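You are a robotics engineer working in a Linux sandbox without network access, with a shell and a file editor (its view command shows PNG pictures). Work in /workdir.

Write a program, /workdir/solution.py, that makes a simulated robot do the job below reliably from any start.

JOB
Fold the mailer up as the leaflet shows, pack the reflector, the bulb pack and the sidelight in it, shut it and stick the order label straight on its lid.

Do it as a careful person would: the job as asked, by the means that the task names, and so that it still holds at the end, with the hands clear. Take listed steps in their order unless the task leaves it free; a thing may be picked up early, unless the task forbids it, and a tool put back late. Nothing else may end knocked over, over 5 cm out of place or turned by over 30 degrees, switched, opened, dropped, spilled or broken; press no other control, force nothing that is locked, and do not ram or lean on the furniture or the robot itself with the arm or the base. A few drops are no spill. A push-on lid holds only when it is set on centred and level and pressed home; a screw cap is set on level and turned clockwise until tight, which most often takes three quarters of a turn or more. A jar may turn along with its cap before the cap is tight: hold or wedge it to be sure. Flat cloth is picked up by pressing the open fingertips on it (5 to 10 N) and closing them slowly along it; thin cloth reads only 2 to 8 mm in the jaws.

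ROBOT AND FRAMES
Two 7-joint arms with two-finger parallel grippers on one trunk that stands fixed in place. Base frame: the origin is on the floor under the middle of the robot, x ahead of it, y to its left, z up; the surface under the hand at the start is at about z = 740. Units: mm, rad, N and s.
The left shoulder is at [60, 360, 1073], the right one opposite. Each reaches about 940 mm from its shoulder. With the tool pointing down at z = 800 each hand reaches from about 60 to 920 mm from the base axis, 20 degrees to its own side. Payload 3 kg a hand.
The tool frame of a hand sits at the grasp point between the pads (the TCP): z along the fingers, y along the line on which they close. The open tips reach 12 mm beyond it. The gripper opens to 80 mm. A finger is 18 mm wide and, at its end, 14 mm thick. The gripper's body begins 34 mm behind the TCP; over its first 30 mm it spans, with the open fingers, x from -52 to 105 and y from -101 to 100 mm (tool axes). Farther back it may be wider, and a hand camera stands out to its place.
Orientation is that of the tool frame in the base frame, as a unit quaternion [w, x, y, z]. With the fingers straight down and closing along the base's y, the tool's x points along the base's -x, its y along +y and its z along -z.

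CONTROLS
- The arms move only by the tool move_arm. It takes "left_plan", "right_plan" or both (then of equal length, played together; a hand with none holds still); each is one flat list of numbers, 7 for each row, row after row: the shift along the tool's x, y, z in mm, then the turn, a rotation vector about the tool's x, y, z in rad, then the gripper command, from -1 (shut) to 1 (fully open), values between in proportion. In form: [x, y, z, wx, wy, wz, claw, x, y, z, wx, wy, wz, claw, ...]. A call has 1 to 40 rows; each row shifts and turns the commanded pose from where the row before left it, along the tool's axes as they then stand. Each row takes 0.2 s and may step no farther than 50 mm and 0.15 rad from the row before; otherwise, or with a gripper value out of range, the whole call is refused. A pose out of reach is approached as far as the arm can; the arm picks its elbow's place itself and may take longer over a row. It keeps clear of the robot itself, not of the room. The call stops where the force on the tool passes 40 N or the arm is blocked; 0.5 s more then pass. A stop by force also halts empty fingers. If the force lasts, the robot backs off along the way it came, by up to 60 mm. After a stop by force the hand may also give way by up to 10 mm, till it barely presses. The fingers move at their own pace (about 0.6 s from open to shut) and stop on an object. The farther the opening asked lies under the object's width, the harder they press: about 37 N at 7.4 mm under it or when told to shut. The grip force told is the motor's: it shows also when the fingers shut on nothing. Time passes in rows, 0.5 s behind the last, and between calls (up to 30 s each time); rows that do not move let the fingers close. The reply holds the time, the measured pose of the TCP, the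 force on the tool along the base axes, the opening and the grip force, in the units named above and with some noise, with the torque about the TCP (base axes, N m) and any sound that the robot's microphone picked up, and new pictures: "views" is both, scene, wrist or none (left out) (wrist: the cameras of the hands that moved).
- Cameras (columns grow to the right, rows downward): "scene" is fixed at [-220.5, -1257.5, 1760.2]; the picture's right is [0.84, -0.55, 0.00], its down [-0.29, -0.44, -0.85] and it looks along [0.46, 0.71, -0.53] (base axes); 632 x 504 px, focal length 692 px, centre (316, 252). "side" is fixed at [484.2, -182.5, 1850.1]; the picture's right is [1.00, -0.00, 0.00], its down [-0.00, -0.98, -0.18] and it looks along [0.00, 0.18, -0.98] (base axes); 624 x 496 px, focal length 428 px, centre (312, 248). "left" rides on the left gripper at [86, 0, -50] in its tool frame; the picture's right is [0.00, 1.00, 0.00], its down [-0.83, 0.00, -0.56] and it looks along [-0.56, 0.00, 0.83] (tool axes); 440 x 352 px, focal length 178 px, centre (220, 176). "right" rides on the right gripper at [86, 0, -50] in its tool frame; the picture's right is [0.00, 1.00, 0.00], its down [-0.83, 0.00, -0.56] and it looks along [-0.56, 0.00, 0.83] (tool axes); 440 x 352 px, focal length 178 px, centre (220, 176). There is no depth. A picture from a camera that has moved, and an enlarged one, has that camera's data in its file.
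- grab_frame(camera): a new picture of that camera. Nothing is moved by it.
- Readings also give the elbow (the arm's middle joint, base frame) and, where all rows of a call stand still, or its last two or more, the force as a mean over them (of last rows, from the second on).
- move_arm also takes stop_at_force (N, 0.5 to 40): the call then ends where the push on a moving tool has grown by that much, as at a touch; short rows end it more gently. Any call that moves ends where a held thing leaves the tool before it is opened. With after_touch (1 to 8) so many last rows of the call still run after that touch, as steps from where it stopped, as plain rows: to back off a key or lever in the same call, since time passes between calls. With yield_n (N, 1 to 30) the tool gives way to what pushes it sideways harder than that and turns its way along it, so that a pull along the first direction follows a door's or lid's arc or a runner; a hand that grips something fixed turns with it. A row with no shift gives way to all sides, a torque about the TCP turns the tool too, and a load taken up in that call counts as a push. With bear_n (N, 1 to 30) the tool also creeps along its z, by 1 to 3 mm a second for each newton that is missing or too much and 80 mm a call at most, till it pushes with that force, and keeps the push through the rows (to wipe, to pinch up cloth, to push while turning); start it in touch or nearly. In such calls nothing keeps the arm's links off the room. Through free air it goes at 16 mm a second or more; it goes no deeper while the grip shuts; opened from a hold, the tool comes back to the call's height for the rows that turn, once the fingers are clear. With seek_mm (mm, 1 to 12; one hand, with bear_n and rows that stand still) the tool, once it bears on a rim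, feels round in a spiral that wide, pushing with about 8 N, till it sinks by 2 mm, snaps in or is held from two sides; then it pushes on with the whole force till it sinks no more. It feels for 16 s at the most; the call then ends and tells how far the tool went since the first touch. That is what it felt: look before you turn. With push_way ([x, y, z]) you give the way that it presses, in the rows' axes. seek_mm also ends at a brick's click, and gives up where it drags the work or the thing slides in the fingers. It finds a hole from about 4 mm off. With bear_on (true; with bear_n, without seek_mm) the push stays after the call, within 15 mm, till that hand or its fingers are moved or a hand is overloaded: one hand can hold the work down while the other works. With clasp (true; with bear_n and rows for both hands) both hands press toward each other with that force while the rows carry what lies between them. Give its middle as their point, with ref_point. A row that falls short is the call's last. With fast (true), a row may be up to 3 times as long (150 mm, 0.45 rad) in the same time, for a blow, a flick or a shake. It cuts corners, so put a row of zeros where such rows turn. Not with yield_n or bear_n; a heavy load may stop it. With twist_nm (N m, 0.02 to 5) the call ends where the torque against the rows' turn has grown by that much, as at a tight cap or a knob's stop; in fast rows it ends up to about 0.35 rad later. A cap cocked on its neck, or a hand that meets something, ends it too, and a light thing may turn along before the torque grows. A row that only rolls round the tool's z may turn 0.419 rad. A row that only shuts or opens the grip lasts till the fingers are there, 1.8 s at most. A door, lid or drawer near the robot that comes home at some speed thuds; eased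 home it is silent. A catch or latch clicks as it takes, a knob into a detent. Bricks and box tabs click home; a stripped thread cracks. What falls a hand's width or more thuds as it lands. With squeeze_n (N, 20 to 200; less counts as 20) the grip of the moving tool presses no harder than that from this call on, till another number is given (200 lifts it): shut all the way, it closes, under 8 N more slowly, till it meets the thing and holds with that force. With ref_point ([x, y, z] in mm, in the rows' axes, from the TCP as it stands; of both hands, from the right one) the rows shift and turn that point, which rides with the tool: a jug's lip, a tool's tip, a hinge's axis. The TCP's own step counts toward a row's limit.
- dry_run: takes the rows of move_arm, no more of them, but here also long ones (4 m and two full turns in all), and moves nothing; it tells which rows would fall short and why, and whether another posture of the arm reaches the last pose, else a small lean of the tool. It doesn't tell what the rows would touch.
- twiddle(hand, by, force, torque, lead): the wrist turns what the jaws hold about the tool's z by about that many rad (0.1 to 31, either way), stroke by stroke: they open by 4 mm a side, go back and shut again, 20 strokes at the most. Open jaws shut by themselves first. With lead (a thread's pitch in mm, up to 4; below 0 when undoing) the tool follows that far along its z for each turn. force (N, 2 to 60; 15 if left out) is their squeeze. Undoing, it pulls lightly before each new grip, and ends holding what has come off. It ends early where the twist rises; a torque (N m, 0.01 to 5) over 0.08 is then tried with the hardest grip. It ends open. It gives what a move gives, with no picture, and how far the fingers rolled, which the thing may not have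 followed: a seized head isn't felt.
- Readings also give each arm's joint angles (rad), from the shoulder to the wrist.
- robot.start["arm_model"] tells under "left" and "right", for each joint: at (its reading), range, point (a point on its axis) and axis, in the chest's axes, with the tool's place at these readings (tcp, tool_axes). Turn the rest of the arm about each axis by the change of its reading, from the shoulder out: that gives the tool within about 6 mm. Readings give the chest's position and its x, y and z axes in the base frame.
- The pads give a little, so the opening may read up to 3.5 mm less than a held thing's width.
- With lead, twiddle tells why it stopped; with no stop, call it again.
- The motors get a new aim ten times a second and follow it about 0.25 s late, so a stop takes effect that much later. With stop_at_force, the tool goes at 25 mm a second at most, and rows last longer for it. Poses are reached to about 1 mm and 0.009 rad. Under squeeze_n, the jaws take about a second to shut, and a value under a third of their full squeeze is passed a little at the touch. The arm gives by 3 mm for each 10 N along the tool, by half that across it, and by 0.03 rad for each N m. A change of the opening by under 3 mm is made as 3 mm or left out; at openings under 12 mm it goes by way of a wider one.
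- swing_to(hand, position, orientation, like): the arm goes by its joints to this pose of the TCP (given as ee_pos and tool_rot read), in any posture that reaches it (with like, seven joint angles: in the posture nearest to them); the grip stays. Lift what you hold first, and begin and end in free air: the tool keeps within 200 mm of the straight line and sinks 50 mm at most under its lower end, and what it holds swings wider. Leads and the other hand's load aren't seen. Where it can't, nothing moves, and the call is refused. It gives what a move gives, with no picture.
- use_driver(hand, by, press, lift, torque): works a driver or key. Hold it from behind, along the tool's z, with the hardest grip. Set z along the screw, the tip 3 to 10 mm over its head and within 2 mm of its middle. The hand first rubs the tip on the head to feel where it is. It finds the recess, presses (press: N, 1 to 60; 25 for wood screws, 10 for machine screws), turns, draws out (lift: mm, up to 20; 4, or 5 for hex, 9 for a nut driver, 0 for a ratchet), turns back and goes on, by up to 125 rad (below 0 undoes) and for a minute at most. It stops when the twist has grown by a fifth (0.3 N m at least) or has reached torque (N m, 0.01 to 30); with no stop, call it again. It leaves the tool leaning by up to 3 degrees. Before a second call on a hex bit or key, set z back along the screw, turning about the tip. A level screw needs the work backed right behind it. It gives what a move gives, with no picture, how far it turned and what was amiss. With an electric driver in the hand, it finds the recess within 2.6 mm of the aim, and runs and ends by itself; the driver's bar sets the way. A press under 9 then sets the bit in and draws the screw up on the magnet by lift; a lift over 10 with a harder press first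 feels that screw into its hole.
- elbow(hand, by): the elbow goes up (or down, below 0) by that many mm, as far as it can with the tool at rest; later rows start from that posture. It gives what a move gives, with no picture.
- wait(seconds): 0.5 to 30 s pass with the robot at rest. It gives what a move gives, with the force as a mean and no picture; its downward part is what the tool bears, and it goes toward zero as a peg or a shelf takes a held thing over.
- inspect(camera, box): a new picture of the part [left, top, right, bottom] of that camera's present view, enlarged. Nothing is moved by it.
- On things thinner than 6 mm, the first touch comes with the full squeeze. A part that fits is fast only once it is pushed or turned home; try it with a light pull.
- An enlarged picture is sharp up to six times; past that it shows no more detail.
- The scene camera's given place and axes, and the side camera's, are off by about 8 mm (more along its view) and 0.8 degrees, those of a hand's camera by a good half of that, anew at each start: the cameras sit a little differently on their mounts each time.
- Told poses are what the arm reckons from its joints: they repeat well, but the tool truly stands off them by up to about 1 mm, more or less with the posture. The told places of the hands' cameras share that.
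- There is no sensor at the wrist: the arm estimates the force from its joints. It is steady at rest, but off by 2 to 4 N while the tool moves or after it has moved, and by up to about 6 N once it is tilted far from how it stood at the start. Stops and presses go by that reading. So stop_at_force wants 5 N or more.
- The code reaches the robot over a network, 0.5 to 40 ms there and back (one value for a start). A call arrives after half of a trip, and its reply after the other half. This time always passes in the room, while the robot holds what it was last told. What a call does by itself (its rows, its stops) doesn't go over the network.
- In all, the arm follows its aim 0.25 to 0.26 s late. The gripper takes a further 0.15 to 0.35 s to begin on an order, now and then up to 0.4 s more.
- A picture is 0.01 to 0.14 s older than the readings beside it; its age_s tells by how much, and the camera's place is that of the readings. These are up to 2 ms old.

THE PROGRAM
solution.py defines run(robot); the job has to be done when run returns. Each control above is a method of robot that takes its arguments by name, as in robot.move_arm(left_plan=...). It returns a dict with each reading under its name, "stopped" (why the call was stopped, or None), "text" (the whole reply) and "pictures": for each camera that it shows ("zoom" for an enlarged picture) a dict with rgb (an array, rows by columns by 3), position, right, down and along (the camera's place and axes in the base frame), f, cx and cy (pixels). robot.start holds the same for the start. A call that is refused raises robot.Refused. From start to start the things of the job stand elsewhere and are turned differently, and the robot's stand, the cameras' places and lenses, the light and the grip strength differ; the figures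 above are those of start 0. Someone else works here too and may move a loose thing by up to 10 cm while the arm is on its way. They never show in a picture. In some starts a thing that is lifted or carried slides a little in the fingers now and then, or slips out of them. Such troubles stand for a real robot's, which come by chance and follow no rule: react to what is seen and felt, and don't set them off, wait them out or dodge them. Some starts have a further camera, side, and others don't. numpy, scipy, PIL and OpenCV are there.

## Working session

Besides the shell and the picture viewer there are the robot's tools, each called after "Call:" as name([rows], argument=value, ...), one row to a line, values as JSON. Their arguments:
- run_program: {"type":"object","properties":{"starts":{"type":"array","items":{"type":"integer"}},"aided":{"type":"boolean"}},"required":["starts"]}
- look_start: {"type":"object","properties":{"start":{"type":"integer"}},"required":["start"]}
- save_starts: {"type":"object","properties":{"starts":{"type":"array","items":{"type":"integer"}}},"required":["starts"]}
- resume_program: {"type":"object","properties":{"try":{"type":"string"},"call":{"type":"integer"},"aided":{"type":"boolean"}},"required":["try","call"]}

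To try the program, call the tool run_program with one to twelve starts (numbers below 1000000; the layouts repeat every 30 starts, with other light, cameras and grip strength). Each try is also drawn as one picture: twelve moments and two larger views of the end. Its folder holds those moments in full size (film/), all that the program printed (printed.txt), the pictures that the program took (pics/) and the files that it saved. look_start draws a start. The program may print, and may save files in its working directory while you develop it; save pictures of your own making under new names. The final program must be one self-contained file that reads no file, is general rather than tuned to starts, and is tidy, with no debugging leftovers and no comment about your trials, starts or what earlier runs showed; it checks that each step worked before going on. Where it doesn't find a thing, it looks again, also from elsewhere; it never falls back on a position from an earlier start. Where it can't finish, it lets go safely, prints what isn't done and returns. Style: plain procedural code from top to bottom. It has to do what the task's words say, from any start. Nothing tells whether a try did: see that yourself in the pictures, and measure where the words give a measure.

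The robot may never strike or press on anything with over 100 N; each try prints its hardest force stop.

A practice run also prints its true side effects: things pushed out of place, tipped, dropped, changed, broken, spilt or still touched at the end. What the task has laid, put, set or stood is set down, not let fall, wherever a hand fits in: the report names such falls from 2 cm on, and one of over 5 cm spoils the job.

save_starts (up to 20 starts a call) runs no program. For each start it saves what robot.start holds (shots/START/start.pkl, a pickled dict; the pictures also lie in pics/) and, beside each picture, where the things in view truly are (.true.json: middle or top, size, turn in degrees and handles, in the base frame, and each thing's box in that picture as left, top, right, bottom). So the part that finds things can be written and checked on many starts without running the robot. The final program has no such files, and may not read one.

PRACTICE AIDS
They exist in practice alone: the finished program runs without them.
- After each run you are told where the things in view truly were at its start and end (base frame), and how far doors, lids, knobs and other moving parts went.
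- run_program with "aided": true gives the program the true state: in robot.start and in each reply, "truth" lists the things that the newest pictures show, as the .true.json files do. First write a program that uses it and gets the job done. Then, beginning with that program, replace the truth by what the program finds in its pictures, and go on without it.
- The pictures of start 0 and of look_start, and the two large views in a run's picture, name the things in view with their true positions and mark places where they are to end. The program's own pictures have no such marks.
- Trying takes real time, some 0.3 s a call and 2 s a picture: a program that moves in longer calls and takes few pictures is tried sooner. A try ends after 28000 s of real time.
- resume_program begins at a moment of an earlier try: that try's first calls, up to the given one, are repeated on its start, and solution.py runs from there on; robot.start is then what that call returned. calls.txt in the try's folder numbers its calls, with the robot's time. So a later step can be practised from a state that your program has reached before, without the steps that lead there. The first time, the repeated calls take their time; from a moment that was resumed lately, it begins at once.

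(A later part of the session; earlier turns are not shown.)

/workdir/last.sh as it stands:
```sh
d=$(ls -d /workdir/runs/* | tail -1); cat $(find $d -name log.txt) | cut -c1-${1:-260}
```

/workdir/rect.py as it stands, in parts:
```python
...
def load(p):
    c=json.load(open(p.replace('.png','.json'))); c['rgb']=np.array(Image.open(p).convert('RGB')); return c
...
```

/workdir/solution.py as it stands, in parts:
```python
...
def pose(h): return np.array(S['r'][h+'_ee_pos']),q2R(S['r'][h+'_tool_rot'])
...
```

View /workdir/tmp/leaf.png

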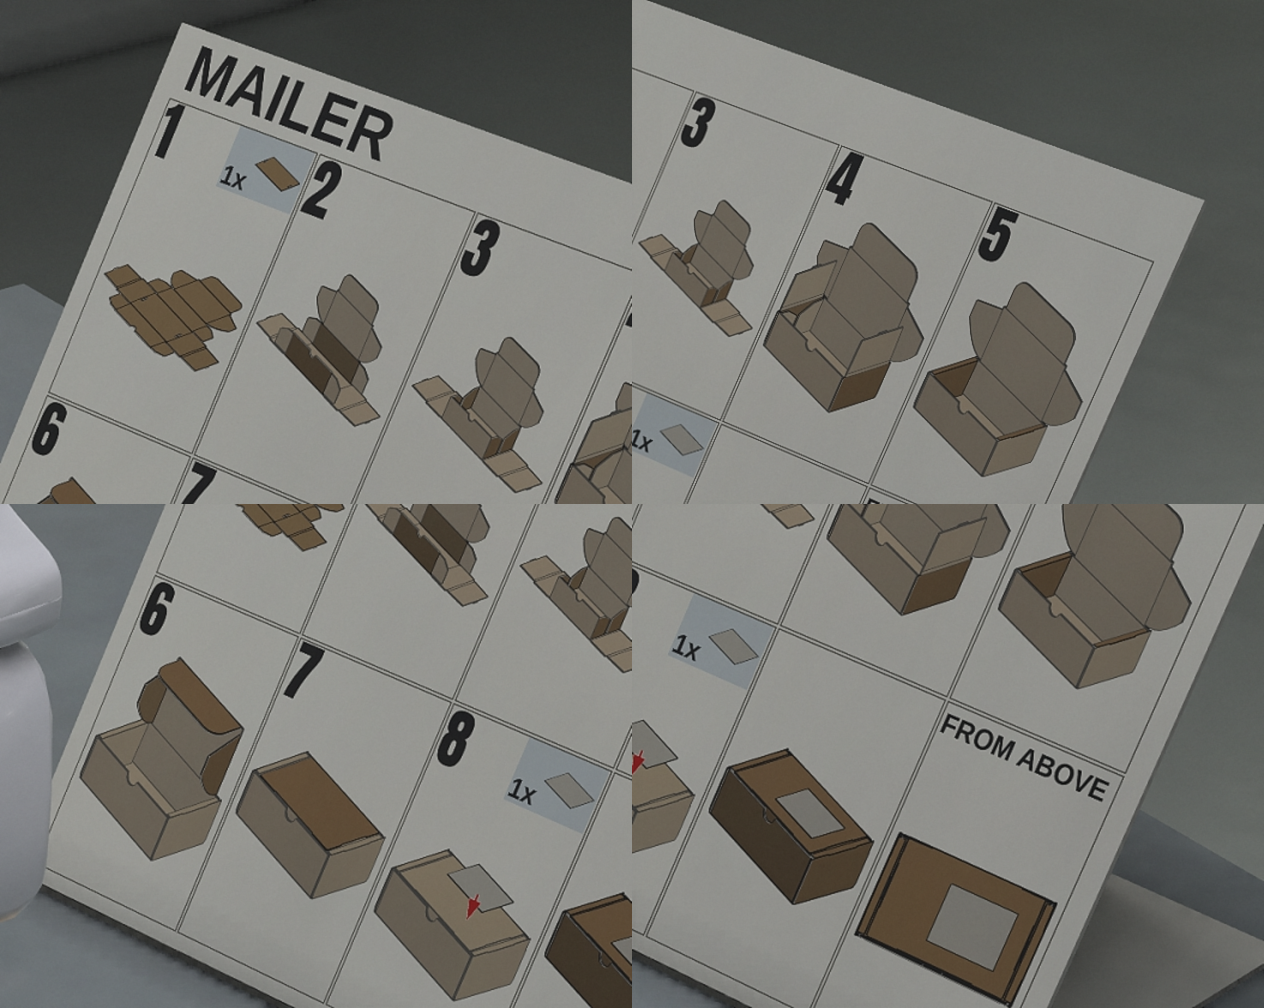

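View /workdir/tmp/sides.png

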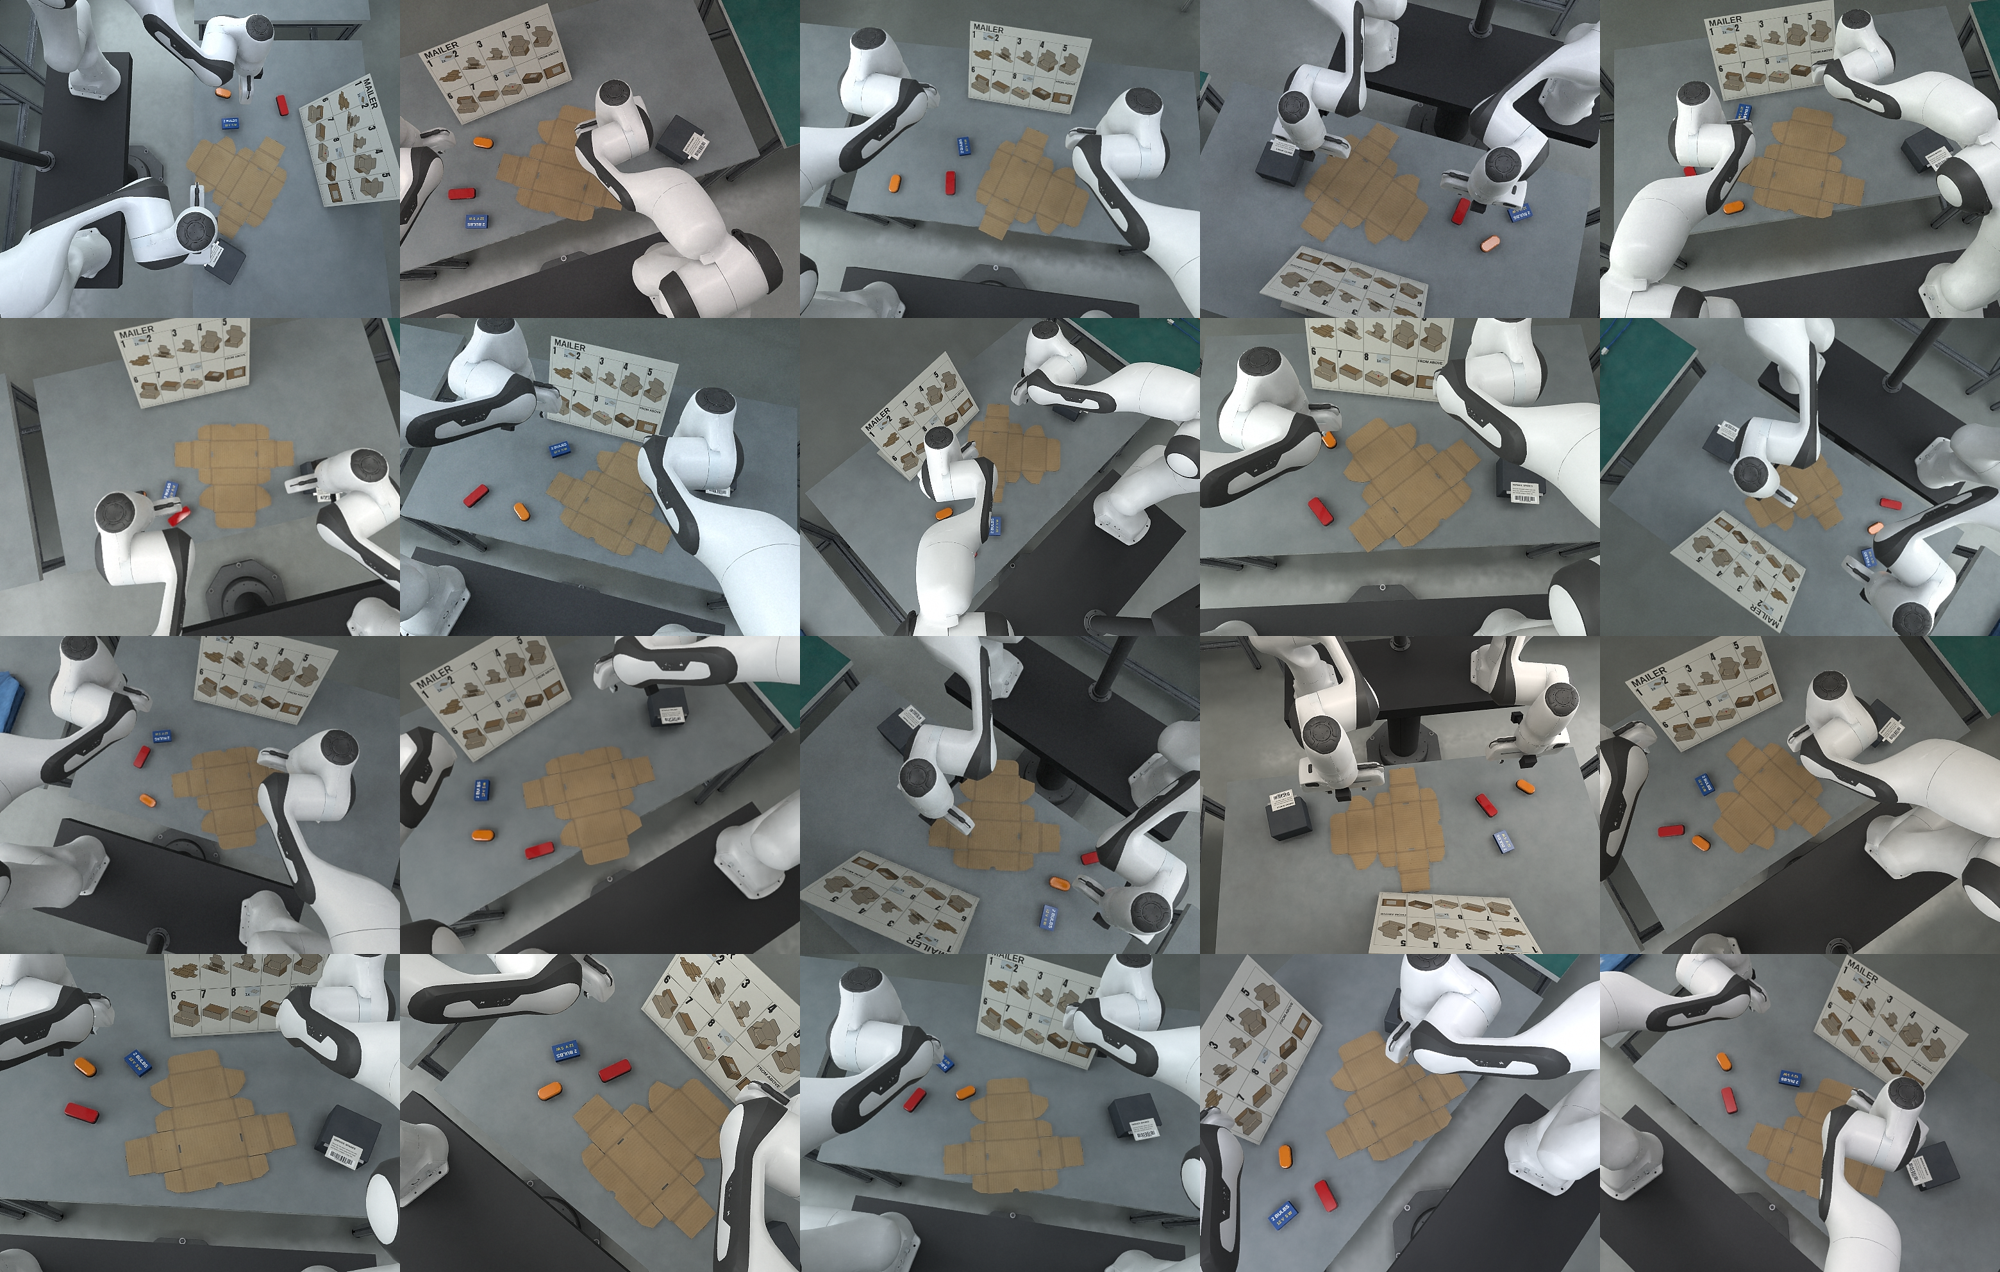

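```bash
cd /workdir; python3 -c "
from PIL import Image
for i in range(5): print(i,Image.open(f'tmp/g{i}.png').size)
import pickle
s=pickle.load(open('shots/0/start.pkl','rb'))
for h in ('left','right'):
    m=s['arm_model'][h]; print(h,m.keys() if hasattr(m,'keys') else '')
    print(m)
import json,glob
for n in range(20):
    T={}
    for f in glob.glob(f'shots/{n}/pics/*.true.json'):
        for t in json.load(open(f))['things']: T[t['name']]=t
    print(n,*[(k[:6],[int(x) for x in T[k]['centre'][:2]],int(T[k]['yaw'])) for k in ('mailer','label feeder','reflector','bulb pack','sidelight') if k in T],[ (k,T[k].get('centre'),T[k].get('yaw')) for k in T if not k.startswith(('mailer','label','refl','bulb','side','order'))])
"
```

```text
0 (624, 528)
1 (624, 528)
2 (624, 528)
3 (624, 528)
4 (624, 528)
left dict_keys(['at', 'range', 'point', 'axis', 'slides', 'tcp', 'tool_axes'])
{'at': [0.12985, 0.17157, 0.08709, 2.0738, -0.01868, 0.89692, 0.22637], 'range': [[-2.86234, 2.86234], [-1.72788, 1.72788], [-2.86234, 2.86234], [0.10472, 3.03687], [-2.86234, 2.86234], [-0.57596, 3.12414], [-3.64774, 2.07694]], 'point': [[60.0, 360.0, 0.0], [60.0, 360.0, 0.0], [113.5, 353.0, 311.4], [192.9, 335.4, 297.3], [535.7, 257.6, 122.1], [535.7, 257.6, 122.1], [621.4, 237.8, 15.1]], 'axis': [[0.0, 0.0, -1.0], [0.1295, 0.9916, 0.0], [-0.1694, 0.0221, -0.9853], [0.214, 0.9767, -0.0149], [-0.7612, 0.1763, 0.6241], [0.2254, 0.9743, -0.0002], [0.0, 0.0002, 1.0]], 'slides': [False, False, False, False, False, False, False], 'tcp': [621.4, 237.7, -84.9], 'tool_axes': [[-1.0, 0.001, 0.0], [0.001, 1.0, -0.0002], [0.0, -0.0002, -1.0]]}
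right dict_keys(['at', 'range', 'point', 'axis', 'slides', 'tcp', 'tool_axes'])
{'at': [0.17331, -0.34784, 0.13212, 2.44049, 0.05271, 1.04755, 0.27192], 'range': [[-2.86234, 2.86234], [-1.72788, 1.72788], [-2.86234, 2.86234], [0.10472, 3.03687], [-2.86234, 2.86234], [-0.57596, 3.12414], [-3.64774, 2.07694]], 'point': [[60.0, -360.0, 0.0], [60.0, -360.0, 0.0], [-46.1, -378.6, 297.1], [27.8, -354.6, 325.0], [386.6, -250.3, 204.1], [386.6, -250.3, 204.1], [471.3, -226.6, 97.1]], 'axis': [[0.0, 0.0, 1.0], [-0.1724, 0.985, 0.0], [-0.3358, -0.0588, 0.9401], [-0.2929, 0.9551, -0.0449], [0.8341, 0.2322, -0.5004], [-0.2678, 0.9635, 0.0007], [-0.0009, 0.0005, -1.0]], 'slides': [False, False, False, False, False, False, False], 'tcp': [471.2, -226.6, -2.9], 'tool_axes': [[-1.0, 0.0008, 0.0009], [0.0008, 1.0, 0.0005], [-0.0009, 0.0005, -1.0]]}
0 ('mailer', [680, -102], 58) ('label ', [567, -380], -121) ('reflec', [828, 241], -78) ('bulb p', [605, 161], 3) ('sideli', [576, 297], 163) []
1 ('mailer', [425, -123], -122) ('label ', [427, -547], -52) ('reflec', [487, 207], 76) ('bulb p', [380, 181], 72) ('sideli', [638, 94], 61) []
2 ('mailer', [535, -46], 162) ('label ', [668, -416], -87) ('reflec', [494, 191], 9) ('bulb p', [643, 165], 16) ('sideli', [467, 394], -1) []
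3 ('mailer', [531, -278], -17) ('label ', [551, -510], -90) ('reflec', [530, 100], -9) ('bulb p', [480, 286], -55) ('sideli', [605, 215], -40) []
4 ('mailer', [472, 40], -111) ('reflec', [532, 387], 16) ('bulb p', [744, 193], 160) ('sideli', [409, 261], 97) []
5 ('mailer', [736, -32], 77) ('label ', [573, -308], -99) ('reflec', [559, 216], -66) ('bulb p', [654, 229], -29) ('sideli', [648, 339], -18) []
6 ('mailer', [423, -80], -105) ('label ', [616, -409], -88) ('reflec', [368, 369], 151) ('bulb p', [605, 141], -56) ('sideli', [350, 199], 51) []
7 ('mailer', [556, -207], 131) ('reflec', [318, 174], 85) ('bulb p', [328, 13], -46) ('sideli', [500, 117], -110) []
8 ('mailer', [462, -143], -53) ('reflec', [416, 139], -143) ('bulb p', [541, 307], 119) ('sideli', [646, 122], -149) []
9 ('mailer', [402, -63], -112) ('reflec', [281, 283], -68) ('bulb p', [515, 328], -128) ('sideli', [400, 285], 153) []
10 ('mailer', [499, -79], 115) ('label ', [518, -437], -118) ('reflec', [481, 268], 170) ('bulb p', [581, 217], 112) ('sideli', [326, 194], 75) []
11 ('mailer', [488, -59], 74) ('label ', [583, -429], -114) ('reflec', [361, 186], 77) ('bulb p', [634, 265], -27) ('sideli', [492, 321], -120) []
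12 ('mailer', [507, 13], 124) ('reflec', [366, 320], -39) ('bulb p', [612, 308], 22) ('sideli', [506, 276], 109) []
13 ('mailer', [638, -58], -180) ('label ', [574, -461], -78) ('reflec', [595, 225], 28) ('bulb p', [730, 257], -164) ('sideli', [542, 378], 48) []
14 ('mailer', [422, -136], 14) ('label ', [406, -554], -75) ('reflec', [491, 263], -117) ('bulb p', [568, 80], 176) ('sideli', [398, 197], -158) []
15 ('mailer', [417, -90], -76) ('label ', [437, -432], -114) ('reflec', [481, 256], -106) ('bulb p', [635, 122], -137) ('sideli', [616, 266], 54) [('leaflet', [846.0, -160.0, 873.0], -83.0)]
16 ('mailer', [399, -116], -97) ('reflec', [551, 97], -25) ('bulb p', [509, 237], 145) ('sideli', [395, 198], 157) []
17 ('mailer', [355, 33], -78) ('label ', [525, -332], -71) ('reflec', [494, 385], -25) ('bulb p', [648, 320], 54) ('sideli', [544, 220], -54) [('leaflet', [832.0, 0.0, 873.0], -103.0)]
18 ('mailer', [429, -202], -112) ('label ', [592, -455], -70) ('reflec', [427, 118], -20) ('bulb p', [483, 233], -99) ('sideli', [592, 110], -41) []
19 ('mailer', [407, -74], -70) ('label ', [613, -363], -122) ('reflec', [372, 265], -122) ('bulb p', [559, 163], 118) ('sideli', [461, 371], 71) []
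```

View /workdir/tmp/g3.png

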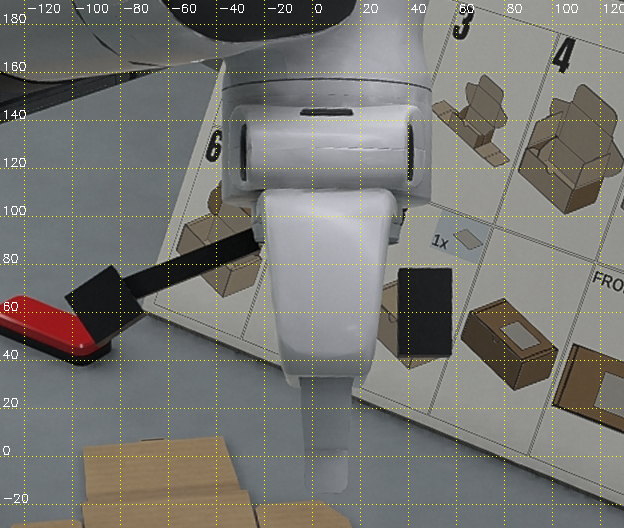

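```bash
cd /workdir; cat > geo.py <<'EOF'
# offline geometry: hand boxes, mailer panels, arm kinematics
import numpy as np, pickle, cv2
from scipy.spatial.transform import Rotation as Rot
rad=np.radians
V=lambda *a: np.array(a,float)
def Rv(v): return Rot.from_rotvec(v).as_matrix()
def Rz(a): c,s=np.cos(rad(a)),np.sin(rad(a)); return np.array([[c,-s,0],[s,c,0],[0,0,1]])
def Ry(a): c,s=np.cos(rad(a)),np.sin(rad(a)); return np.array([[c,0,s],[0,1,0],[-s,0,c]])
def Rx(a): c,s=np.cos(rad(a)),np.sin(rad(a)); return np.array([[1,0,0],[0,c,-s],[0,s,c]])
def orient(az,lean=0,toward=0): return Rz(toward)@Ry(lean)@Rz(az-toward)@np.diag([1.,-1,-1])
def orient2(az,lx,ly): return orient(az,np.hypot(lx,ly),np.degrees(np.arctan2(ly,lx)))
I3=np.eye(3)
def bx(x,y,z,R=I3): return (V(np.mean(x),np.mean(y),np.mean(z)),V(np.ptp(x),np.ptp(y),np.ptp(z))/2,R)
def hand_boxes(g):
    B={}
    for s,n in((1,'p'),(-1,'m')):
        B['tip'+n]=bx((-9,9),(s*g/2,s*(g/2+13.5)),(-5.5,12))
        B['mid'+n]=bx((-9,9),(s*g/2,s*(g/2+17)),(-12,-5.5))
        B['mid2'+n]=bx((-9.5,9.5),(s*g/2,s*(g/2+21)),(-19,-12))
        B['up'+n]=bx((-10,10),(s*g/2,s*(g/2+24)),(-34,-19))
    B['b1']=bx((-19,19),(-100,100),(-48,-34)); B['b2']=bx((-23,23),(-100,100),(-70,-48)); B['b3']=bx((-27,27),(-100,100),(-108,-70))
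    B['black']=bx((-52,-30),(-22,22),(-82,-45))
    B['cam']=(V(90,0,-64),V(13,13,13),Ry(-34)); B['brk']=(V(52,0,-80),V(28,8,5),Ry(-22))
    B['l7a']=bx((-44,44),(-25,25),(-215,-108)); B['l7b']=bx((-25,25),(-44,44),(-215,-108)); B['l7c']=(V(0,0,-161),V(36,36,53),I3)
    return B
CORN=np.array([[i,j,k] for i in(-1,1) for j in(-1,1) for k in(-1,1)],float)
def hand_dist(P,p,R,g,skip=()):
    Q=(P-p)@R; out={}
    for n,(c,h,Rb) in hand_boxes(g).items():
        if n in skip: continue
        d=np.abs((Q-c)@Rb)-h
        out[n]=float((np.linalg.norm(np.maximum(d,0),axis=1)+np.minimum(d.max(1),0)).min())
    return out
def hand_corners(p,R,g): return {n:(c+(CORN*h)@Rb.T)@R.T+p for n,(c,h,Rb) in hand_boxes(g).items()}
def hand_points(p,R,g,step=12):
    out=[]
    for n,(c,h,Rb) in hand_boxes(g).items():
        G=np.stack(np.meshgrid(*[np.linspace(-1,1,max(2,int(2*x/step)+1)) for x in h]),-1).reshape(-1,3)
        G=G[np.abs(G).max(1)>.999]; out.append((c+(G*h)@Rb.T)@R.T+p)
    return np.vstack(out)
def mir(P): return [(-x,y) for x,y in P]
EARF=[(85,-54),(131,-54),(131,-96),(108,-110),(85,-112)]; EARB=[(x,-y) for x,y in EARF]
WING=[(77.2,116),(97,120),(110,131),(122,145),(131,159),(131,187),(77.2,205)]
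def rc(x0,x1,y0,y1): return [(x0,y0),(x1,y0),(x1,y1),(x0,y1)]
# name: (parent, outline, hinge point, hinge axis)
PAN={'base':(None,rc(-88.2,88.2,-51.5,51.5),None,None),
 'front':('base',rc(-85,85,-114.5,-51.5),(0,-51.5),(-1,0)),'back':('base',rc(-85,85,51.5,114.5),(0,51.5),(1,0)),
 'lid':('back',rc(-77.2,77.2,114.5,214.2),(0,114.5),(1,0)),
 'flap':('lid',[(-72,214.2),(72,214.2),(72,250),(66,264),(52,270),(-52,270),(-66,264),(-72,250)],(0,214.2),(1,0))}
for s,n,f in((1,'R',lambda P:P),(-1,'L',mir)):
    PAN['ef'+n]=('front',f(EARF),(85*s,0),(0,-s)); PAN['eb'+n]=('back',f(EARB),(85*s,0),(0,-s)); PAN['w'+n]=('lid',f(WING),(77.2*s,0),(0,-s))
    PAN['o'+n]=('base',f(rc(88.2,151.2,-52.5,52.5)),(88.2*s,0),(0,-s)); PAN['t'+n]=('o'+n,f(rc(151.2,158,-50,50)),(151.2*s,0),(0,-s)); PAN['i'+n]=('t'+n,f(rc(158,218,-48.5,48.5)),(158*s,0),(0,-s))
def fill(poly,step=6):
    poly=np.array(poly,np.float32); pts=[]
    for a,b in zip(poly,np.roll(poly,1,0)): pts+=list(np.linspace(a,b,int(np.linalg.norm(a-b)/3)+2))
    for x in np.arange(poly[:,0].min(),poly[:,0].max(),step):
        for y in np.arange(poly[:,1].min(),poly[:,1].max(),step):
            if cv2.pointPolygonTest(poly,(float(x),float(y)),False)>0: pts.append((x,y))
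    pts=np.array(pts,float); return np.c_[pts,np.full(len(pts),1.5)]
FILL={n:fill(v[1],9) for n,v in PAN.items()}
def frames(A):
    F={}
    for n,(par,_,pt,ax) in PAN.items():
        if par is None: F[n]=(I3,np.zeros(3)); continue
        R=Rv(V(*ax,0)*rad(A.get(n,0))); h=V(*pt,1.5); Rp,tp=F[par]
        F[n]=(Rp@R,Rp@(h-R@h)+tp)
    return F
def points(A,names=None):
    F=frames(A); return {n:FILL[n]@F[n][0].T+F[n][1] for n in (names or PAN)}
def outlines(A):
    F=frames(A); return {n:np.c_[np.array(v[1],float),np.full(len(v[1]),1.5)]@F[n][0].T+F[n][1] for n,v in PAN.items()}
def report(A,p,R,g,lim=12):
    out=[]
    for n,P in points(A).items():
        d=hand_dist(P,p,R,g); k=min(d,key=d.get)
        if d[k]-1.5<lim: out.append((round(d[k]-1.5,1),n,k))
    z={n:c[:,2].min() for n,c in hand_corners(p,R,g).items()}; k=min(z,key=z.get)
    if z[k]<lim: out.append((round(z[k],1),'table',k))
    return sorted(out)
def draw(scenes,fn,view=(-60,25),size=420,scale=0.85):
    ims=[]
    for A,hands in scenes:
        im=np.full((size,size,3),255,np.uint8); az,el=view
        d=-V(np.cos(rad(el))*np.cos(rad(az)),np.cos(rad(el))*np.sin(rad(az)),np.sin(rad(el))); r=np.cross(d,V(0,0,1)); r/=np.linalg.norm(r); dn=np.cross(d,r)
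        pr=lambda P:np.int32(np.c_[(P-V(0,0,70))@r,(P-V(0,0,70))@dn]*scale+size/2)
        for n,P in outlines(A).items(): cv2.polylines(im,[pr(P)],True,(30,90,160),1,cv2.LINE_AA)
        for (p,R,g),col in zip(hands,((200,0,0),(0,140,0))):
            for n,C in hand_corners(p,R,g).items(): cv2.polylines(im,[cv2.convexHull(pr(C))],True,col,1,cv2.LINE_AA)
        ims.append(im)
    while len(ims)%4: ims.append(np.full((size,size,3),255,np.uint8))
    cv2.imwrite(fn,np.vstack([np.hstack(ims[i:i+4]) for i in range(0,len(ims),4)]))
# left arm (mirror poses for the right one)
AM=pickle.load(open('/workdir/shots/0/start.pkl','rb'))['arm_model']['left']
Q0=np.array(AM['at']); LIM=np.array(AM['range']); PT=np.array(AM['point'])+V(0,0,1073); AX=np.array(AM['axis']); AX/=np.linalg.norm(AX,axis=1)[:,None]
T0=np.array(AM['tcp'])+V(0,0,1073); R0=np.array(AM['tool_axes']).T
def fk(q):
    R=I3; t=np.zeros(3); P=[]; A=[]
    for i in range(7):
        P.append(R@PT[i]+t); A.append(R@AX[i]); Ri=Rv(AX[i]*(q[i]-Q0[i])); t=R@(PT[i]-Ri@PT[i])+t; R=R@Ri
    return R@T0+t,R@R0,np.array(P),np.array(A)
def ik(p,R,q=None,it=60):
    q=(Q0 if q is None else q).copy(); mid=LIM.mean(1); rng=np.ptp(LIM,axis=1)/2
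    for _ in range(it):
        pp,RR,P,A=fk(q); e=np.r_[(p-pp)/300,Rot.from_matrix(R@RR.T).as_rotvec()]
        J=np.vstack([np.cross(A,pp-P).T/300,A.T]); Jp=J.T@np.linalg.inv(J@J.T+1e-4*np.eye(6))
        u=(q-mid)/rng; dq=Jp@e+(np.eye(7)-Jp@J)@(-0.5*u**7-0.05*(q-Q0)*V(0,0,1,0,0,0,0))
        q=np.clip(q+dq*min(1,.4/np.abs(dq).max()),LIM[:,0],LIM[:,1])
    pp,RR,P,A=fk(q)
    return q,np.linalg.norm(p-pp)+300*np.linalg.norm(Rot.from_matrix(R@RR.T).as_rotvec()),P
MY=np.diag([1.,-1,1])
def margin(q): m=np.minimum(q-LIM[:,0],LIM[:,1]-q); return int(np.degrees(m.min())),int(m.argmin())+1
EOF
cat > tmp/t1.py <<'EOF'
import sys; sys.path.insert(0,'/workdir')
from geo import *
np.set_printoptions(precision=0,suppress=True)
for x in (420,520,680):
  for az,lean in ((270,45),(250,45),(230,40),(180,20),(-90,45),(90,35)):
    R=orient(az,lean,90); q=None
    for a in np.linspace(180,az,5): q,e,P=ik(V(x,120,780),orient(a,lean,90),q,25)
    print(x,az,lean,round(e,1),margin(q),np.degrees(q),P[3],P[4])
EOF
python3 tmp/t1.py
```

```text
420 270 45 0.0 (29, 4) [ 15.  22.   9. 145.  99.  38.  19.] [ 242.  297. 1337.] [391. 208. 985.]
420 250 45 0.0 (29, 4) [ 15.  22.   9. 145.  99.  38.  -1.] [ 241.  297. 1337.] [391. 208. 985.]
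420 230 40 0.0 (29, 4) [ 19.  21.   9. 144.  98.  33. -17.] [ 234.  288. 1340.] [386. 191. 991.]
420 180 20 0.0 (29, 4) [ 33.  20.   4. 145.  78.  15. -39.] [ 212.  254. 1342.] [352. 138. 994.]
420 -90 45 571.1 (0, 7) [ 106.   74.  -72.  150.  129.  100. -209.] [  52.   40. 1136.] [362. 219. 976.]
420 90 35 0.0 (29, 4) [  24.   20.    7.  144.   96.   28. -152.] [ 227.  277. 1341.] [379. 175. 994.]
520 270 45 0.0 (44, 4) [ 12.  29.   7. 130.  85.  39.  31.] [ 279.  301. 1308.] [475. 213. 980.]
520 250 45 0.0 (44, 4) [ 12.  29.   8. 130.  85.  39.  11.] [ 279.  302. 1308.] [475. 213. 980.]
520 230 40 0.0 (43, 4) [ 15.  29.   7. 130.  82.  34.  -5.] [ 273.  294. 1311.] [469. 198. 985.]
520 180 20 0.0 (41, 4) [ 22.  27.   6. 132.  54.  19. -24.] [ 259.  271. 1316.] [439. 158. 987.]
520 -90 45 68.8 (0, 7) [ -64.   88.   63.  130.  -77.   29. -209.] [ 266.  612. 1044.] [461. 312. 880.]
520 90 35 0.0 (43, 4) [  14.   28.   10.  130.   76.   28. -139.] [ 271.  293. 1313.] [462. 184. 988.]
680 270 45 0.0 (53, 2) [ 11.  45.   3. 100.  67.  46.  49.] [ 337.  301. 1236.] [613. 226. 967.]
680 250 45 0.0 (53, 2) [ 10.  46.   5. 100.  66.  45.  30.] [ 338.  305. 1236.] [613. 226. 967.]
680 230 40 0.0 (54, 2) [ 11.  45.   5. 101.  60.  41.  15.] [ 335.  300. 1239.] [608. 214. 971.]
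680 180 20 0.0 (55, 2) [ 13.  43.   7. 102.  28.  32.  -6.] [ 327.  289. 1247.] [593. 181. 978.]
680 -90 45 152.1 (0, 7) [ -49.   97.   73.  100.  -62.   43. -209.] [ 322.  545. 1010.] [605. 299. 894.]
680 90 35 0.0 (54, 2) [   4.   45.   13.  102.   47.   35. -116.] [ 337.  319. 1240.] [601. 207. 972.]
```

```bash
mkdir -p /workdir/src; cd /workdir/src; cat > core.py <<'EOF'
import re

import cv2
import numpy as np
from scipy.spatial.transform import Rotation

HANDS = ('left', 'right')
SIDE = {'left': 1, 'right': -1}
S = {}


class Trouble(Exception):
    """A step did not work."""


def vec(*numbers):
    return np.array(numbers, float)


def sin(a):
    return np.sin(np.radians(a))


def cos(a):
    return np.cos(np.radians(a))


def wrap(a, middle=0.0, period=360.0):
    return (a - middle + period / 2) % period - period / 2 + middle


def heading(v):
    return np.degrees(np.arctan2(v[1], v[0]))


def rot_x(a):
    return np.array([[1, 0, 0], [0, cos(a), -sin(a)], [0, sin(a), cos(a)]])


def rot_y(a):
    return np.array([[cos(a), 0, sin(a)], [0, 1, 0], [-sin(a), 0, cos(a)]])


def rot_z(a):
    return np.array([[cos(a), -sin(a), 0], [sin(a), cos(a), 0], [0, 0, 1]])


def attitude(camera, lean=0.0, toward=0.0):
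    """Fingers down, the camera at the heading `camera`, the wrist leant by `lean` to the heading `toward`."""
    return rot_z(toward) @ rot_y(lean) @ rot_z(camera - toward) @ np.diag([1.0, -1, -1])


def split_attitude(hand, R):
    """The camera's heading, within the range of this hand's wrist, and the lean as a level vector."""
    lean, toward = np.degrees(np.arccos(np.clip(-R[2, 2], -1, 1))), heading(-R[:, 2])
    upright = rot_z(toward) @ rot_y(-lean) @ rot_z(-toward) @ R
    middle = SIDE[hand] * (120 + 60 * min(1, max(0, SIDE[hand] * lean * sin(toward) / 20)))
    return vec(wrap(heading(upright[:, 0]), middle), lean * cos(toward), lean * sin(toward))


def measured(hand):
    w, x, y, z = S['reading'][hand + '_tool_rot']
    return vec(*S['reading'][hand + '_ee_pos']), Rotation.from_quat([x, y, z, w]).as_matrix()


def force(hand):
    return vec(*S['reading'][hand + '_contact_force'])


def width(hand):
    return S['reading'][hand + '_width']


def order(control, **arguments):
    S['reading'] = getattr(S['robot'], control)(**arguments)
    S['n'] += 1  # DEV
    return S['reading']


def rows_along(hand, way, step, turn):
    """Rows for move_arm that lead through the poses (position, axes, opening) of `way`."""
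    p0, R0, _ = S['aim'][hand]
    rows = []
    for p1, R1, opening in way:
        spin = Rotation.from_matrix(R0.T @ R1).as_rotvec()
        n = int(max(1, np.ceil(np.linalg.norm(p1 - p0) / step - 1e-6), np.ceil(np.linalg.norm(spin) / turn)))
        for i in range(n):
            R = R0 @ Rotation.from_rotvec(spin * i / n).as_matrix()
            rows.append([*(R.T @ (p1 - p0) / n), *(spin / n), np.clip(opening / 40 - 1, -1, 1)])
        p0, R0 = p1, R1
    return rows


def move_both(ways, step=45.0, turn=0.14, slack=15.0, **options):
    """Moves the hands along their ways together; a stop or a pose that is not reached is a Trouble."""
    plans = {hand: rows_along(hand, way, step, turn) for hand, way in ways.items()}
    count = max(len(rows) for rows in plans.values())
    for rows in plans.values():
        rows += [[0] * 6 + [rows[-1][6]]] * (count - len(rows))
    for first in range(0, count, 40):
        reply = order('move_arm', **options, **{hand + '_plan': [float(x) for row in rows[first:first + 40] for x in row]
                                                for hand, rows in plans.items()})
        if reply['stopped']:
            break
    short = False
    for hand, way in ways.items():
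        S['aim'][hand] = way[-1]
        note(hand)  # DEV
        if reply['stopped'] or np.linalg.norm(measured(hand)[0] - way[-1][0]) > slack:
            S['aim'][hand] = (*measured(hand), way[-1][2])
            short = True
    if short:
        raise Trouble('the arm was stopped: ' + (reply['stopped'] or 'a pose is out of reach'))


def move(hand, way, **options):
    move_both({hand: way}, **options)


def grip(hand, opening, **options):
    move(hand, [(*S['aim'][hand][:2], opening)], **options)


def shifted(pose, by, opening=None):
    return pose[0] + vec(*by), pose[1], pose[2] if opening is None else opening


def backed(pose, distance):
    return shifted(pose, -distance * pose[1][:, 2])


def way_over(hand, pose, height):
    """A way up to `height` over the table, across with the wrist turning within its range, and down to `pose`."""
    p0, R0, opening = S['aim'][hand]
    a, b = (vec(p[0], p[1], max(p[2], S['table'] + height)) for p in (p0, pose[0]))
    start, end = split_attitude(hand, R0), split_attitude(hand, pose[1])
    n = int(max(np.linalg.norm(b - a) / 42, np.linalg.norm(end - start) / 7.2)) + 1
    way = [(a, R0, opening)]
    for t in np.arange(1, n + 1) / n:
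        camera, *lean = start + (end - start) * t
        way.append((a + (b - a) * t, attitude(camera, np.hypot(*lean), heading(lean)), pose[2]))
    return way + [pose]


def travel(hand, pose, height=120.0):
    move(hand, way_over(hand, pose, height))


def rest_pose(hand):
    return vec(470, 400 * SIDE[hand], S['table'] + 290), attitude(180), 80


def rest(*hands):
    move_both({hand: way_over(hand, rest_pose(hand), 290) for hand in hands})


def on_mailer(point, R, opening, finger=(0, 0, 12), side=1):
    """The pose that puts the tool's point `finger` at `point` of the mailer's frame; side -1 mirrors it."""
    x, y, yaw = S['mailer']
    p = vec(*point) - R @ vec(*finger)
    if side < 0:
        p, R = p * vec(-1, 1, 1), np.diag([-1.0, 1, 1]) @ R @ np.diag([1.0, -1, 1])
    return vec(x, y, S['table']) + rot_z(yaw) @ p, rot_z(yaw) @ R, opening


def along(table, step):
    """The rows of `table`, filled in so that its first column goes in steps of `step` at the most."""
    table = np.array(table, float)
    keys = np.linspace(table[0, 0], table[-1, 0], int(np.ceil((table[-1, 0] - table[0, 0]) / step)) + 1)
    return np.stack([np.interp(keys, table[:, 0], column) for column in table.T], 1)
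EOF
cat > dev.py <<'EOF'


LOG = open('log.txt', 'w')
def log(*a): print(*a, file=LOG, flush=True)
def note(h):
    r = S['reading']; p, R = measured(h)
    ex = [l for l in r['text'].split('\n') if not (l.startswith(('left_', 'right_', 'chest', 't:', 'truth', 'stopped in', 'stops so')) or 'allow a turn' in l)]
    x, y, yaw = S.get('mailer', (0, 0, 0)); Q = rot_z(-yaw)
    q = Q @ (p + 12 * R[:, 2] - vec(x, y, S['table'])); F = Q @ force(h); e = Q @ (S['aim'][h][0] - p)
    f = lambda v: ' '.join('%.0f' % x for x in v); g = lambda v: ' '.join('%.1f' % x for x in v)
    if S.get('quiet') and not r['stopped'] and not ex and np.linalg.norm(F) < 5: return
    log(f"#{S['n']} t{r['t']:.0f} {h[0]} p {f(q)} e {g(e)} F {f(F)} w{width(h):.0f}", (r['stopped'] or '')[:75], *[e[:200] for e in ex])
def truth(cams=('side',)):
    T = {}
    for c in cams:
        S['n'] += 1
        T.update({t['name']: t for t in S['robot'].grab_frame(camera=c).get('truth', [])})
    return T
SHORT = lambda n: ''.join(w[0] for w in n.split()[1:])
def angles(cams=('side',), tag=''):
    T = truth(cams); m = T.get('mailer')
    log('   ', tag, m and (m['centre'], m['yaw'], m['tilt']), ' '.join(f"{SHORT(n)}={t['now']:.0f}" for n, t in sorted(T.items()) if 'now' in t and abs(t['now']) > 1.5))
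    return T
def exact(T):
    m = T['mailer']; yaw = m['yaw']; c = vec(*m['centre'][:2])
    S['mailer'] = (c[0], c[1], yaw)
def zoom_at(cam, P, half):
    c = S['cams'][cam]
    d = np.array(P, float) - np.array(c['position']); z = d @ np.array(c['along'])
    u = c['cx'] + c['f'] * (d @ np.array(c['right'])) / z; v = c['cy'] + c['f'] * (d @ np.array(c['down'])) / z
    r = c['f'] * half / z; H, W = c['rgb'].shape[:2]; S['n'] += 1
    return S['robot'].inspect(camera=cam, box=[float(b) for b in [max(0, u - r * 1.25), max(0, v - r), min(W, u + r * 1.25), min(H, v + r)]])
def shot(cam='scene', at=(0, 0, 60), half=170):
    if cam not in S['cams']:
        S['n'] += 1; S['cams'][cam] = S['robot'].grab_frame(camera=cam)['pictures'][cam]
    r = zoom_at(cam, on_mailer(at, np.eye(3), 0, (0, 0, 0))[0], half)
    T = {t['name']: t for t in r.get('truth', [])}; m = T.get('mailer')
    log(f"    shot#{S['n']}", m and (m['centre'], m['yaw'], m['tilt']), ' '.join(f"{SHORT(n)}={t['now']:.0f}" for n, t in sorted(T.items()) if 'now' in t and abs(t['now']) > 1.5))
    return T
def begin(robot, n=0):
    S.update(robot=robot, reading=robot.start, n=n, table=740.0, cams={k: v for k, v in robot.start.get('pictures', {}).items() if k in ('scene', 'side')})
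    S['aim'] = {h: (*measured(h), width(h)) for h in HANDS}
EOF
cat > steps.py <<'EOF'


def press_down(hand, point, R, opening, height=120.0, side=1):
    """Presses the fingertips on the card at `point`, which holds the mailer on the table."""
    lowest = vec(9 * -np.sign(round(R[2, 0], 2)), 0, 12)
    touch = on_mailer((*point, 3), R, opening, lowest, side)
    travel(hand, shifted(touch, (0, 0, 8)), height)
    move(hand, [shifted(touch, (0, 0, -3.5))], step=2)


def let_go(hand, rise=60.0):
    move(hand, [shifted(S['aim'][hand], (0, 0, 10)), shifted(S['aim'][hand], (0, 0, rise))])


def inner_corner(R, inward, opening=80):
    """The outer tip corner of the finger that stands toward `inward`, in tool axes."""
    return vec(0, np.sign(R[:, 1] @ vec(*inward)) * (opening / 2 + 13.5), 12)


def fold_front_wall():
    press_down('left', (25, 22), attitude(270, 42, 90), 50)
    R = attitude(180)
    corner = inner_corner(R, (0, 1, 0))

    def at(y, z):
        return on_mailer((-50, y, z), R, 80, corner)

    travel('right', at(-121, 8))
    move('right', [at(-119, 0.3), at(-111.5, 0.3)], step=2.5)
    arc = along([(3, 60.5), (60, 60), (100, 59.5), (125, 61), (147, 62.5)], 4)
    move('right', [at(-51.5 - r * cos(a) + 1.2 * sin(a), 1.5 + r * sin(a) - 1.2 * cos(a)) for a, r in arc])
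    angles()  # DEV
    order('wait', seconds=8)
    move('right', [at(-10, 60), at(-60, 80), at(-90, 90)], step=15)
    let_go('left', 90)


def fold_back_wall():
    press_down('right', (-188, 0), attitude(180), 66)

    def at(y, z, lean=0.0):
        R = attitude(180, lean, 90)
        return on_mailer((-40, y, z), R, 80, inner_corner(R, (0, -1, 0)))

    travel('left', at(277, 8))
    move('left', [at(275, 0.3), at(267, 0.3)], step=2.5)
    arc = along([(1, 215.5, 0), (5, 215, 0), (10, 214, 5), (15, 212, 15), (20, 210, 25), (25, 207, 35), (30, 203, 45),
                 (35, 197, 54), (40, 190, 60), (45, 178, 62), (52, 155, 60), (60, 130, 56), (70, 108, 51),
                 (80, 93, 46), (90, 81, 41), (105, 68, 31), (120, 58, 21), (135, 55, 12), (143, 55, 6)], 2.5)
    way = [at(51.5 + r * cos(a), 0.3 + r * sin(a), lean) for a, r, lean in arc]
    for a, b in ((0, 4), (4, 10), (10, 16), (16, 24), (24, 36), (36, 48), (48, 99)):
        move('left', way[a:b]); shot(at=(0, 100, 80), half=220)
    order('wait', seconds=8)
    move('left', way[-1:32:-2] + [at(120, 90, 30)])
    angles()  # DEV
    let_go('right', 90)
EOF
cat > main.py <<'EOF'


def pick_place(T, name, to):
    t = T[name]; p = vec(*t['centre'][:2], 740 + 16); R = attitude(wrap(t['yaw'], 150, 180))
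    travel('left', (p, R, 65), 90); grip('left', 0)
    R2 = attitude(180)
    move('left', way_over('left', (vec(*to, 740 + 16.5), R2, 0), 36)); grip('left', 65)


def clasp(target):
    def poses(gap, z):
        R = attitude(180)
        return {'left': on_mailer((0, 270 + gap, z), R, 0, inner_corner(R, (0, -1, 0), 0)), 'right': on_mailer((25, -114.5 - gap, z), R, 0, inner_corner(R, (0, 1, 0), 0))}
    move_both({h: way_over(h, p, 110) for h, p in poses(8, 8).items()})
    move_both({h: [p, poses(-1, .5)[h]] for h, p in poses(6, .5).items()}, step=2.5)
    a, b = vec(*S['mailer']), vec(*target); ways = {h: [] for h in HANDS}
    for t in np.linspace(0, 1, 12)[1:]:
        S['mailer'] = tuple(a + (b - a) * t)
        for h, p in poses(-1, .5).items(): ways[h].append(p)
    move_both(ways)
    move_both({h: [p, poses(8, 80)[h]] for h, p in poses(6, .5).items()})


def run(robot):
    begin(robot); rest(*HANDS)
    T = truth(('side', 'scene')); exact(T)
    pick_place(T, 'bulb pack', (620, 300)); pick_place(T, 'sidelight', (320, 300)); pick_place(T, 'reflector', (520, 380))
    clasp((460, -80, 0)); exact(angles())
    fold_front_wall(); exact(angles())
    fold_back_wall(); rest(*HANDS); angles()
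EOF
cat > ../mk.sh <<'EOF'
cd /workdir/src; cat core.py dev.py steps.py main.py > ../solution.py; python3 -m pyflakes ../solution.py 2>/dev/null; python3 -m py_compile ../solution.py
EOF
sh ../mk.sh
```

```text
(no output)
```

Call:
run_program(starts=[14], aided=true)

```text
start 14: the program crashed; ended at 21 s after 12 calls; force stops 0; side effects: none; picture: runs/018_start14/film.png
truly, at the start (base frame, mm): mailer middle [422.0, -136.0, 741.0], turned 14.0 degrees; reflector middle [491.0, 263.0, 748.0], turned -117.0 degrees; mailer inside top [421.0, -132.0, 743.0], turned 14.0 degrees; bulb pack middle [568.0, 80.0, 748.0], turned 176.0 degrees; sidelight middle [398.0, 197.0, 748.0], turned -158.0 degrees; order label middle [354.0, -568.0, 816.0], turned -75.0 degrees; mailer front wall middle [441.0, -216.0, 741.0], turned to 0.0 degrees (shut 90.0, open 0.0); mailer left front ear middle [337.0, -241.0, 741.0], turned to -0.0 degrees (shut 90.0, open 0.0); mailer right front ear middle [545.0, -190.0, 741.0], turned to -0.0 degrees (shut 90.0, open 0.0); mailer left outer wall middle [305.0, -165.0, 741.0], turned to -0.0 degrees (shut 90.0, open 0.0); label feeder middle [406.0, -554.0, 777.0], turned -75.0 degrees; mailer left wall top middle [271.0, -173.0, 741.0], turned to -0.0 degrees (shut 90.0, open 0.0); mailer right outer wall middle [538.0, -108.0, 741.0], turned to -0.0 degrees (shut 90.0, open 0.0); mailer left inner wall middle [238.0, -181.0, 741.0], turned to -0.0 degrees (shut 90.0, open 0.0); mailer right wall top middle [572.0, -99.0, 741.0], turned to -0.0 degrees (shut 90.0, open 0.0); mailer back wall middle [402.0, -55.0, 741.0], turned to -0.0 degrees (shut 90.0, open 0.0)
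truly, at the end (base frame, mm): mailer middle [422.0, -136.0, 741.0], turned 14.0 degrees; reflector middle [491.0, 263.0, 748.0], turned -117.0 degrees; mailer inside top [421.0, -132.0, 743.0], turned 14.0 degrees; bulb pack middle [620.0, 299.0, 748.0], turned 180.0 degrees; sidelight middle [319.0, 299.0, 748.0], turned 179.0 degrees; order label middle [354.0, -568.0, 816.0], turned -75.0 degrees; mailer tuck flap middle [364.0, 99.0, 741.0], turned to -0.0 degrees (shut 90.0, open 0.0); mailer lid middle [383.0, 24.0, 741.0], turned to -0.0 degrees (shut 90.0, open 0.0); label feeder middle [406.0, -554.0, 777.0], turned -75.0 degrees; mailer right lid wing middle [480.0, 47.0, 741.0], turned to 0.0 degrees (shut 90.0, open 0.0); mailer left lid wing middle [285.0, 0.0, 741.0], turned to 0.0 degrees (shut 90.0, open 0.0); mailer front wall middle [441.0, -216.0, 741.0], turned to 0.0 degrees (shut 90.0, open 0.0); mailer left front ear middle [337.0, -241.0, 741.0], turned to -0.0 degrees (shut 90.0, open 0.0); mailer right front ear middle [545.0, -190.0, 741.0], turned to -0.0 degrees (shut 90.0, open 0.0); mailer back wall middle [402.0, -55.0, 741.0], turned to -0.0 degrees (shut 90.0, open 0.0); mailer right back ear middle [507.0, -31.0, 741.0], turned to 0.0 degrees (shut 90.0, open 0.0)
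truly, parts that move: mailer front wall turns from 90 (shut) to 0 (open) degrees: 0 at the start, 0 to 0 on the way, 0 at the end; mailer left front ear turns from 90 (shut) to 0 (open) degrees: -0 at the start, -0 to -0 on the way, -0 at the end; mailer right front ear turns from 90 (shut) to 0 (open) degrees: -0 at the start, -0 to -0 on the way, -0 at the end; mailer left outer wall turns from 90 (shut) to 0 (open) degrees: -0 at the start, -0 to -0 on the way, -0 at the end; mailer left wall top turns from 90 (shut) to 0 (open) degrees: -0 at the start, -0 to -0 on the way, -0 at the end; mailer right outer wall turns from 90 (shut) to 0 (open) degrees: -0 at the start, -0 to -0 on the way, -0 at the end; mailer left inner wall turns from 90 (shut) to 0 (open) degrees: -0 at the start, -0 to -0 on the way, -0 at the end; mailer right wall top turns from 90 (shut) to 0 (open) degrees: -0 at the start, -0 to -0 on the way, -0 at the end
Traceback (most recent call last):
  File "solution.py", line 295, in run
    pick_place(T, 'bulb pack', (620, 300)); pick_place(T, 'sidelight', (320, 300)); pick_place(T, 'reflector', (520, 380))
                                                                                    ~~~~~~~~~~^^^^^^^^^^^^^^^^^^^^^^^^^^^^
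  File "solution.py", line 273, in pick_place
    travel('left', (p, R, 65), 90); grip('left', 0)
    ~~~~~~^^^^^^^^^^^^^^^^^^^^^^^^
  File "solution.py", line 146, in travel
    move(hand, way_over(hand, pose, height))
    ~~~~^^^^^^^^^^^^^^^^^^^^^^^^^^^^^^^^^^^^
  File "solution.py", line 117, in move
    move_both({hand: way}, **options)
    ~~~~~~~~~^^^^^^^^^^^^^^^^^^^^^^^^
  File "solution.py", line 113, in move_both
    raise Trouble('the arm was stopped: ' + (reply['stopped'] or 'a pose is out of reach'))
<run_path>.Trouble: the arm was stopped: a pose is out of reach
```

```bash
cd /workdir; sh last.sh
```

```text
#1 t2 l p 470 400 278 e 0.2 0.0 0.4 F 1 -0 -0 w80 
#1 t2 r p 470 -400 278 e -0.2 0.3 -0.4 F -1 -1 1 w80 
#4 t6 l p 194 174 4 e 0.1 0.6 -0.1 F -0 1 -0 w65 
#5 t7 l p 194 174 4 e 0.2 -0.1 -0.1 F -0 0 -0 w42 
#6 t10 l p 297 376 5 e 0.2 -0.5 -0.4 F 1 -0 -1 w42 
#7 t11 l p 297 375 4 e 0.4 0.4 0.5 F 1 0 -0 w65 
#8 t13 l p 57 328 4 e 0.2 0.6 -0.1 F -1 0 -1 w65 
#9 t15 l p 57 329 4 e 0.2 0.0 0.0 F -1 0 -1 w34 
#10 t17 l p 7 448 5 e -0.0 -0.2 -0.3 F -0 1 -0 w34 
#11 t18 l p 7 447 4 e -0.2 0.4 0.1 F -1 2 -0 w65 
#12 t20 l p 6 448 73 e 157.3 -77.8 -69.0 F 1 1 -1 w65  left hand out of reach, approached as far as the arm can: row 2 (row 2: joint 6, 7 at its end (1 is at the shoulder); short by 6.0 mm and 0.0 rad)
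```

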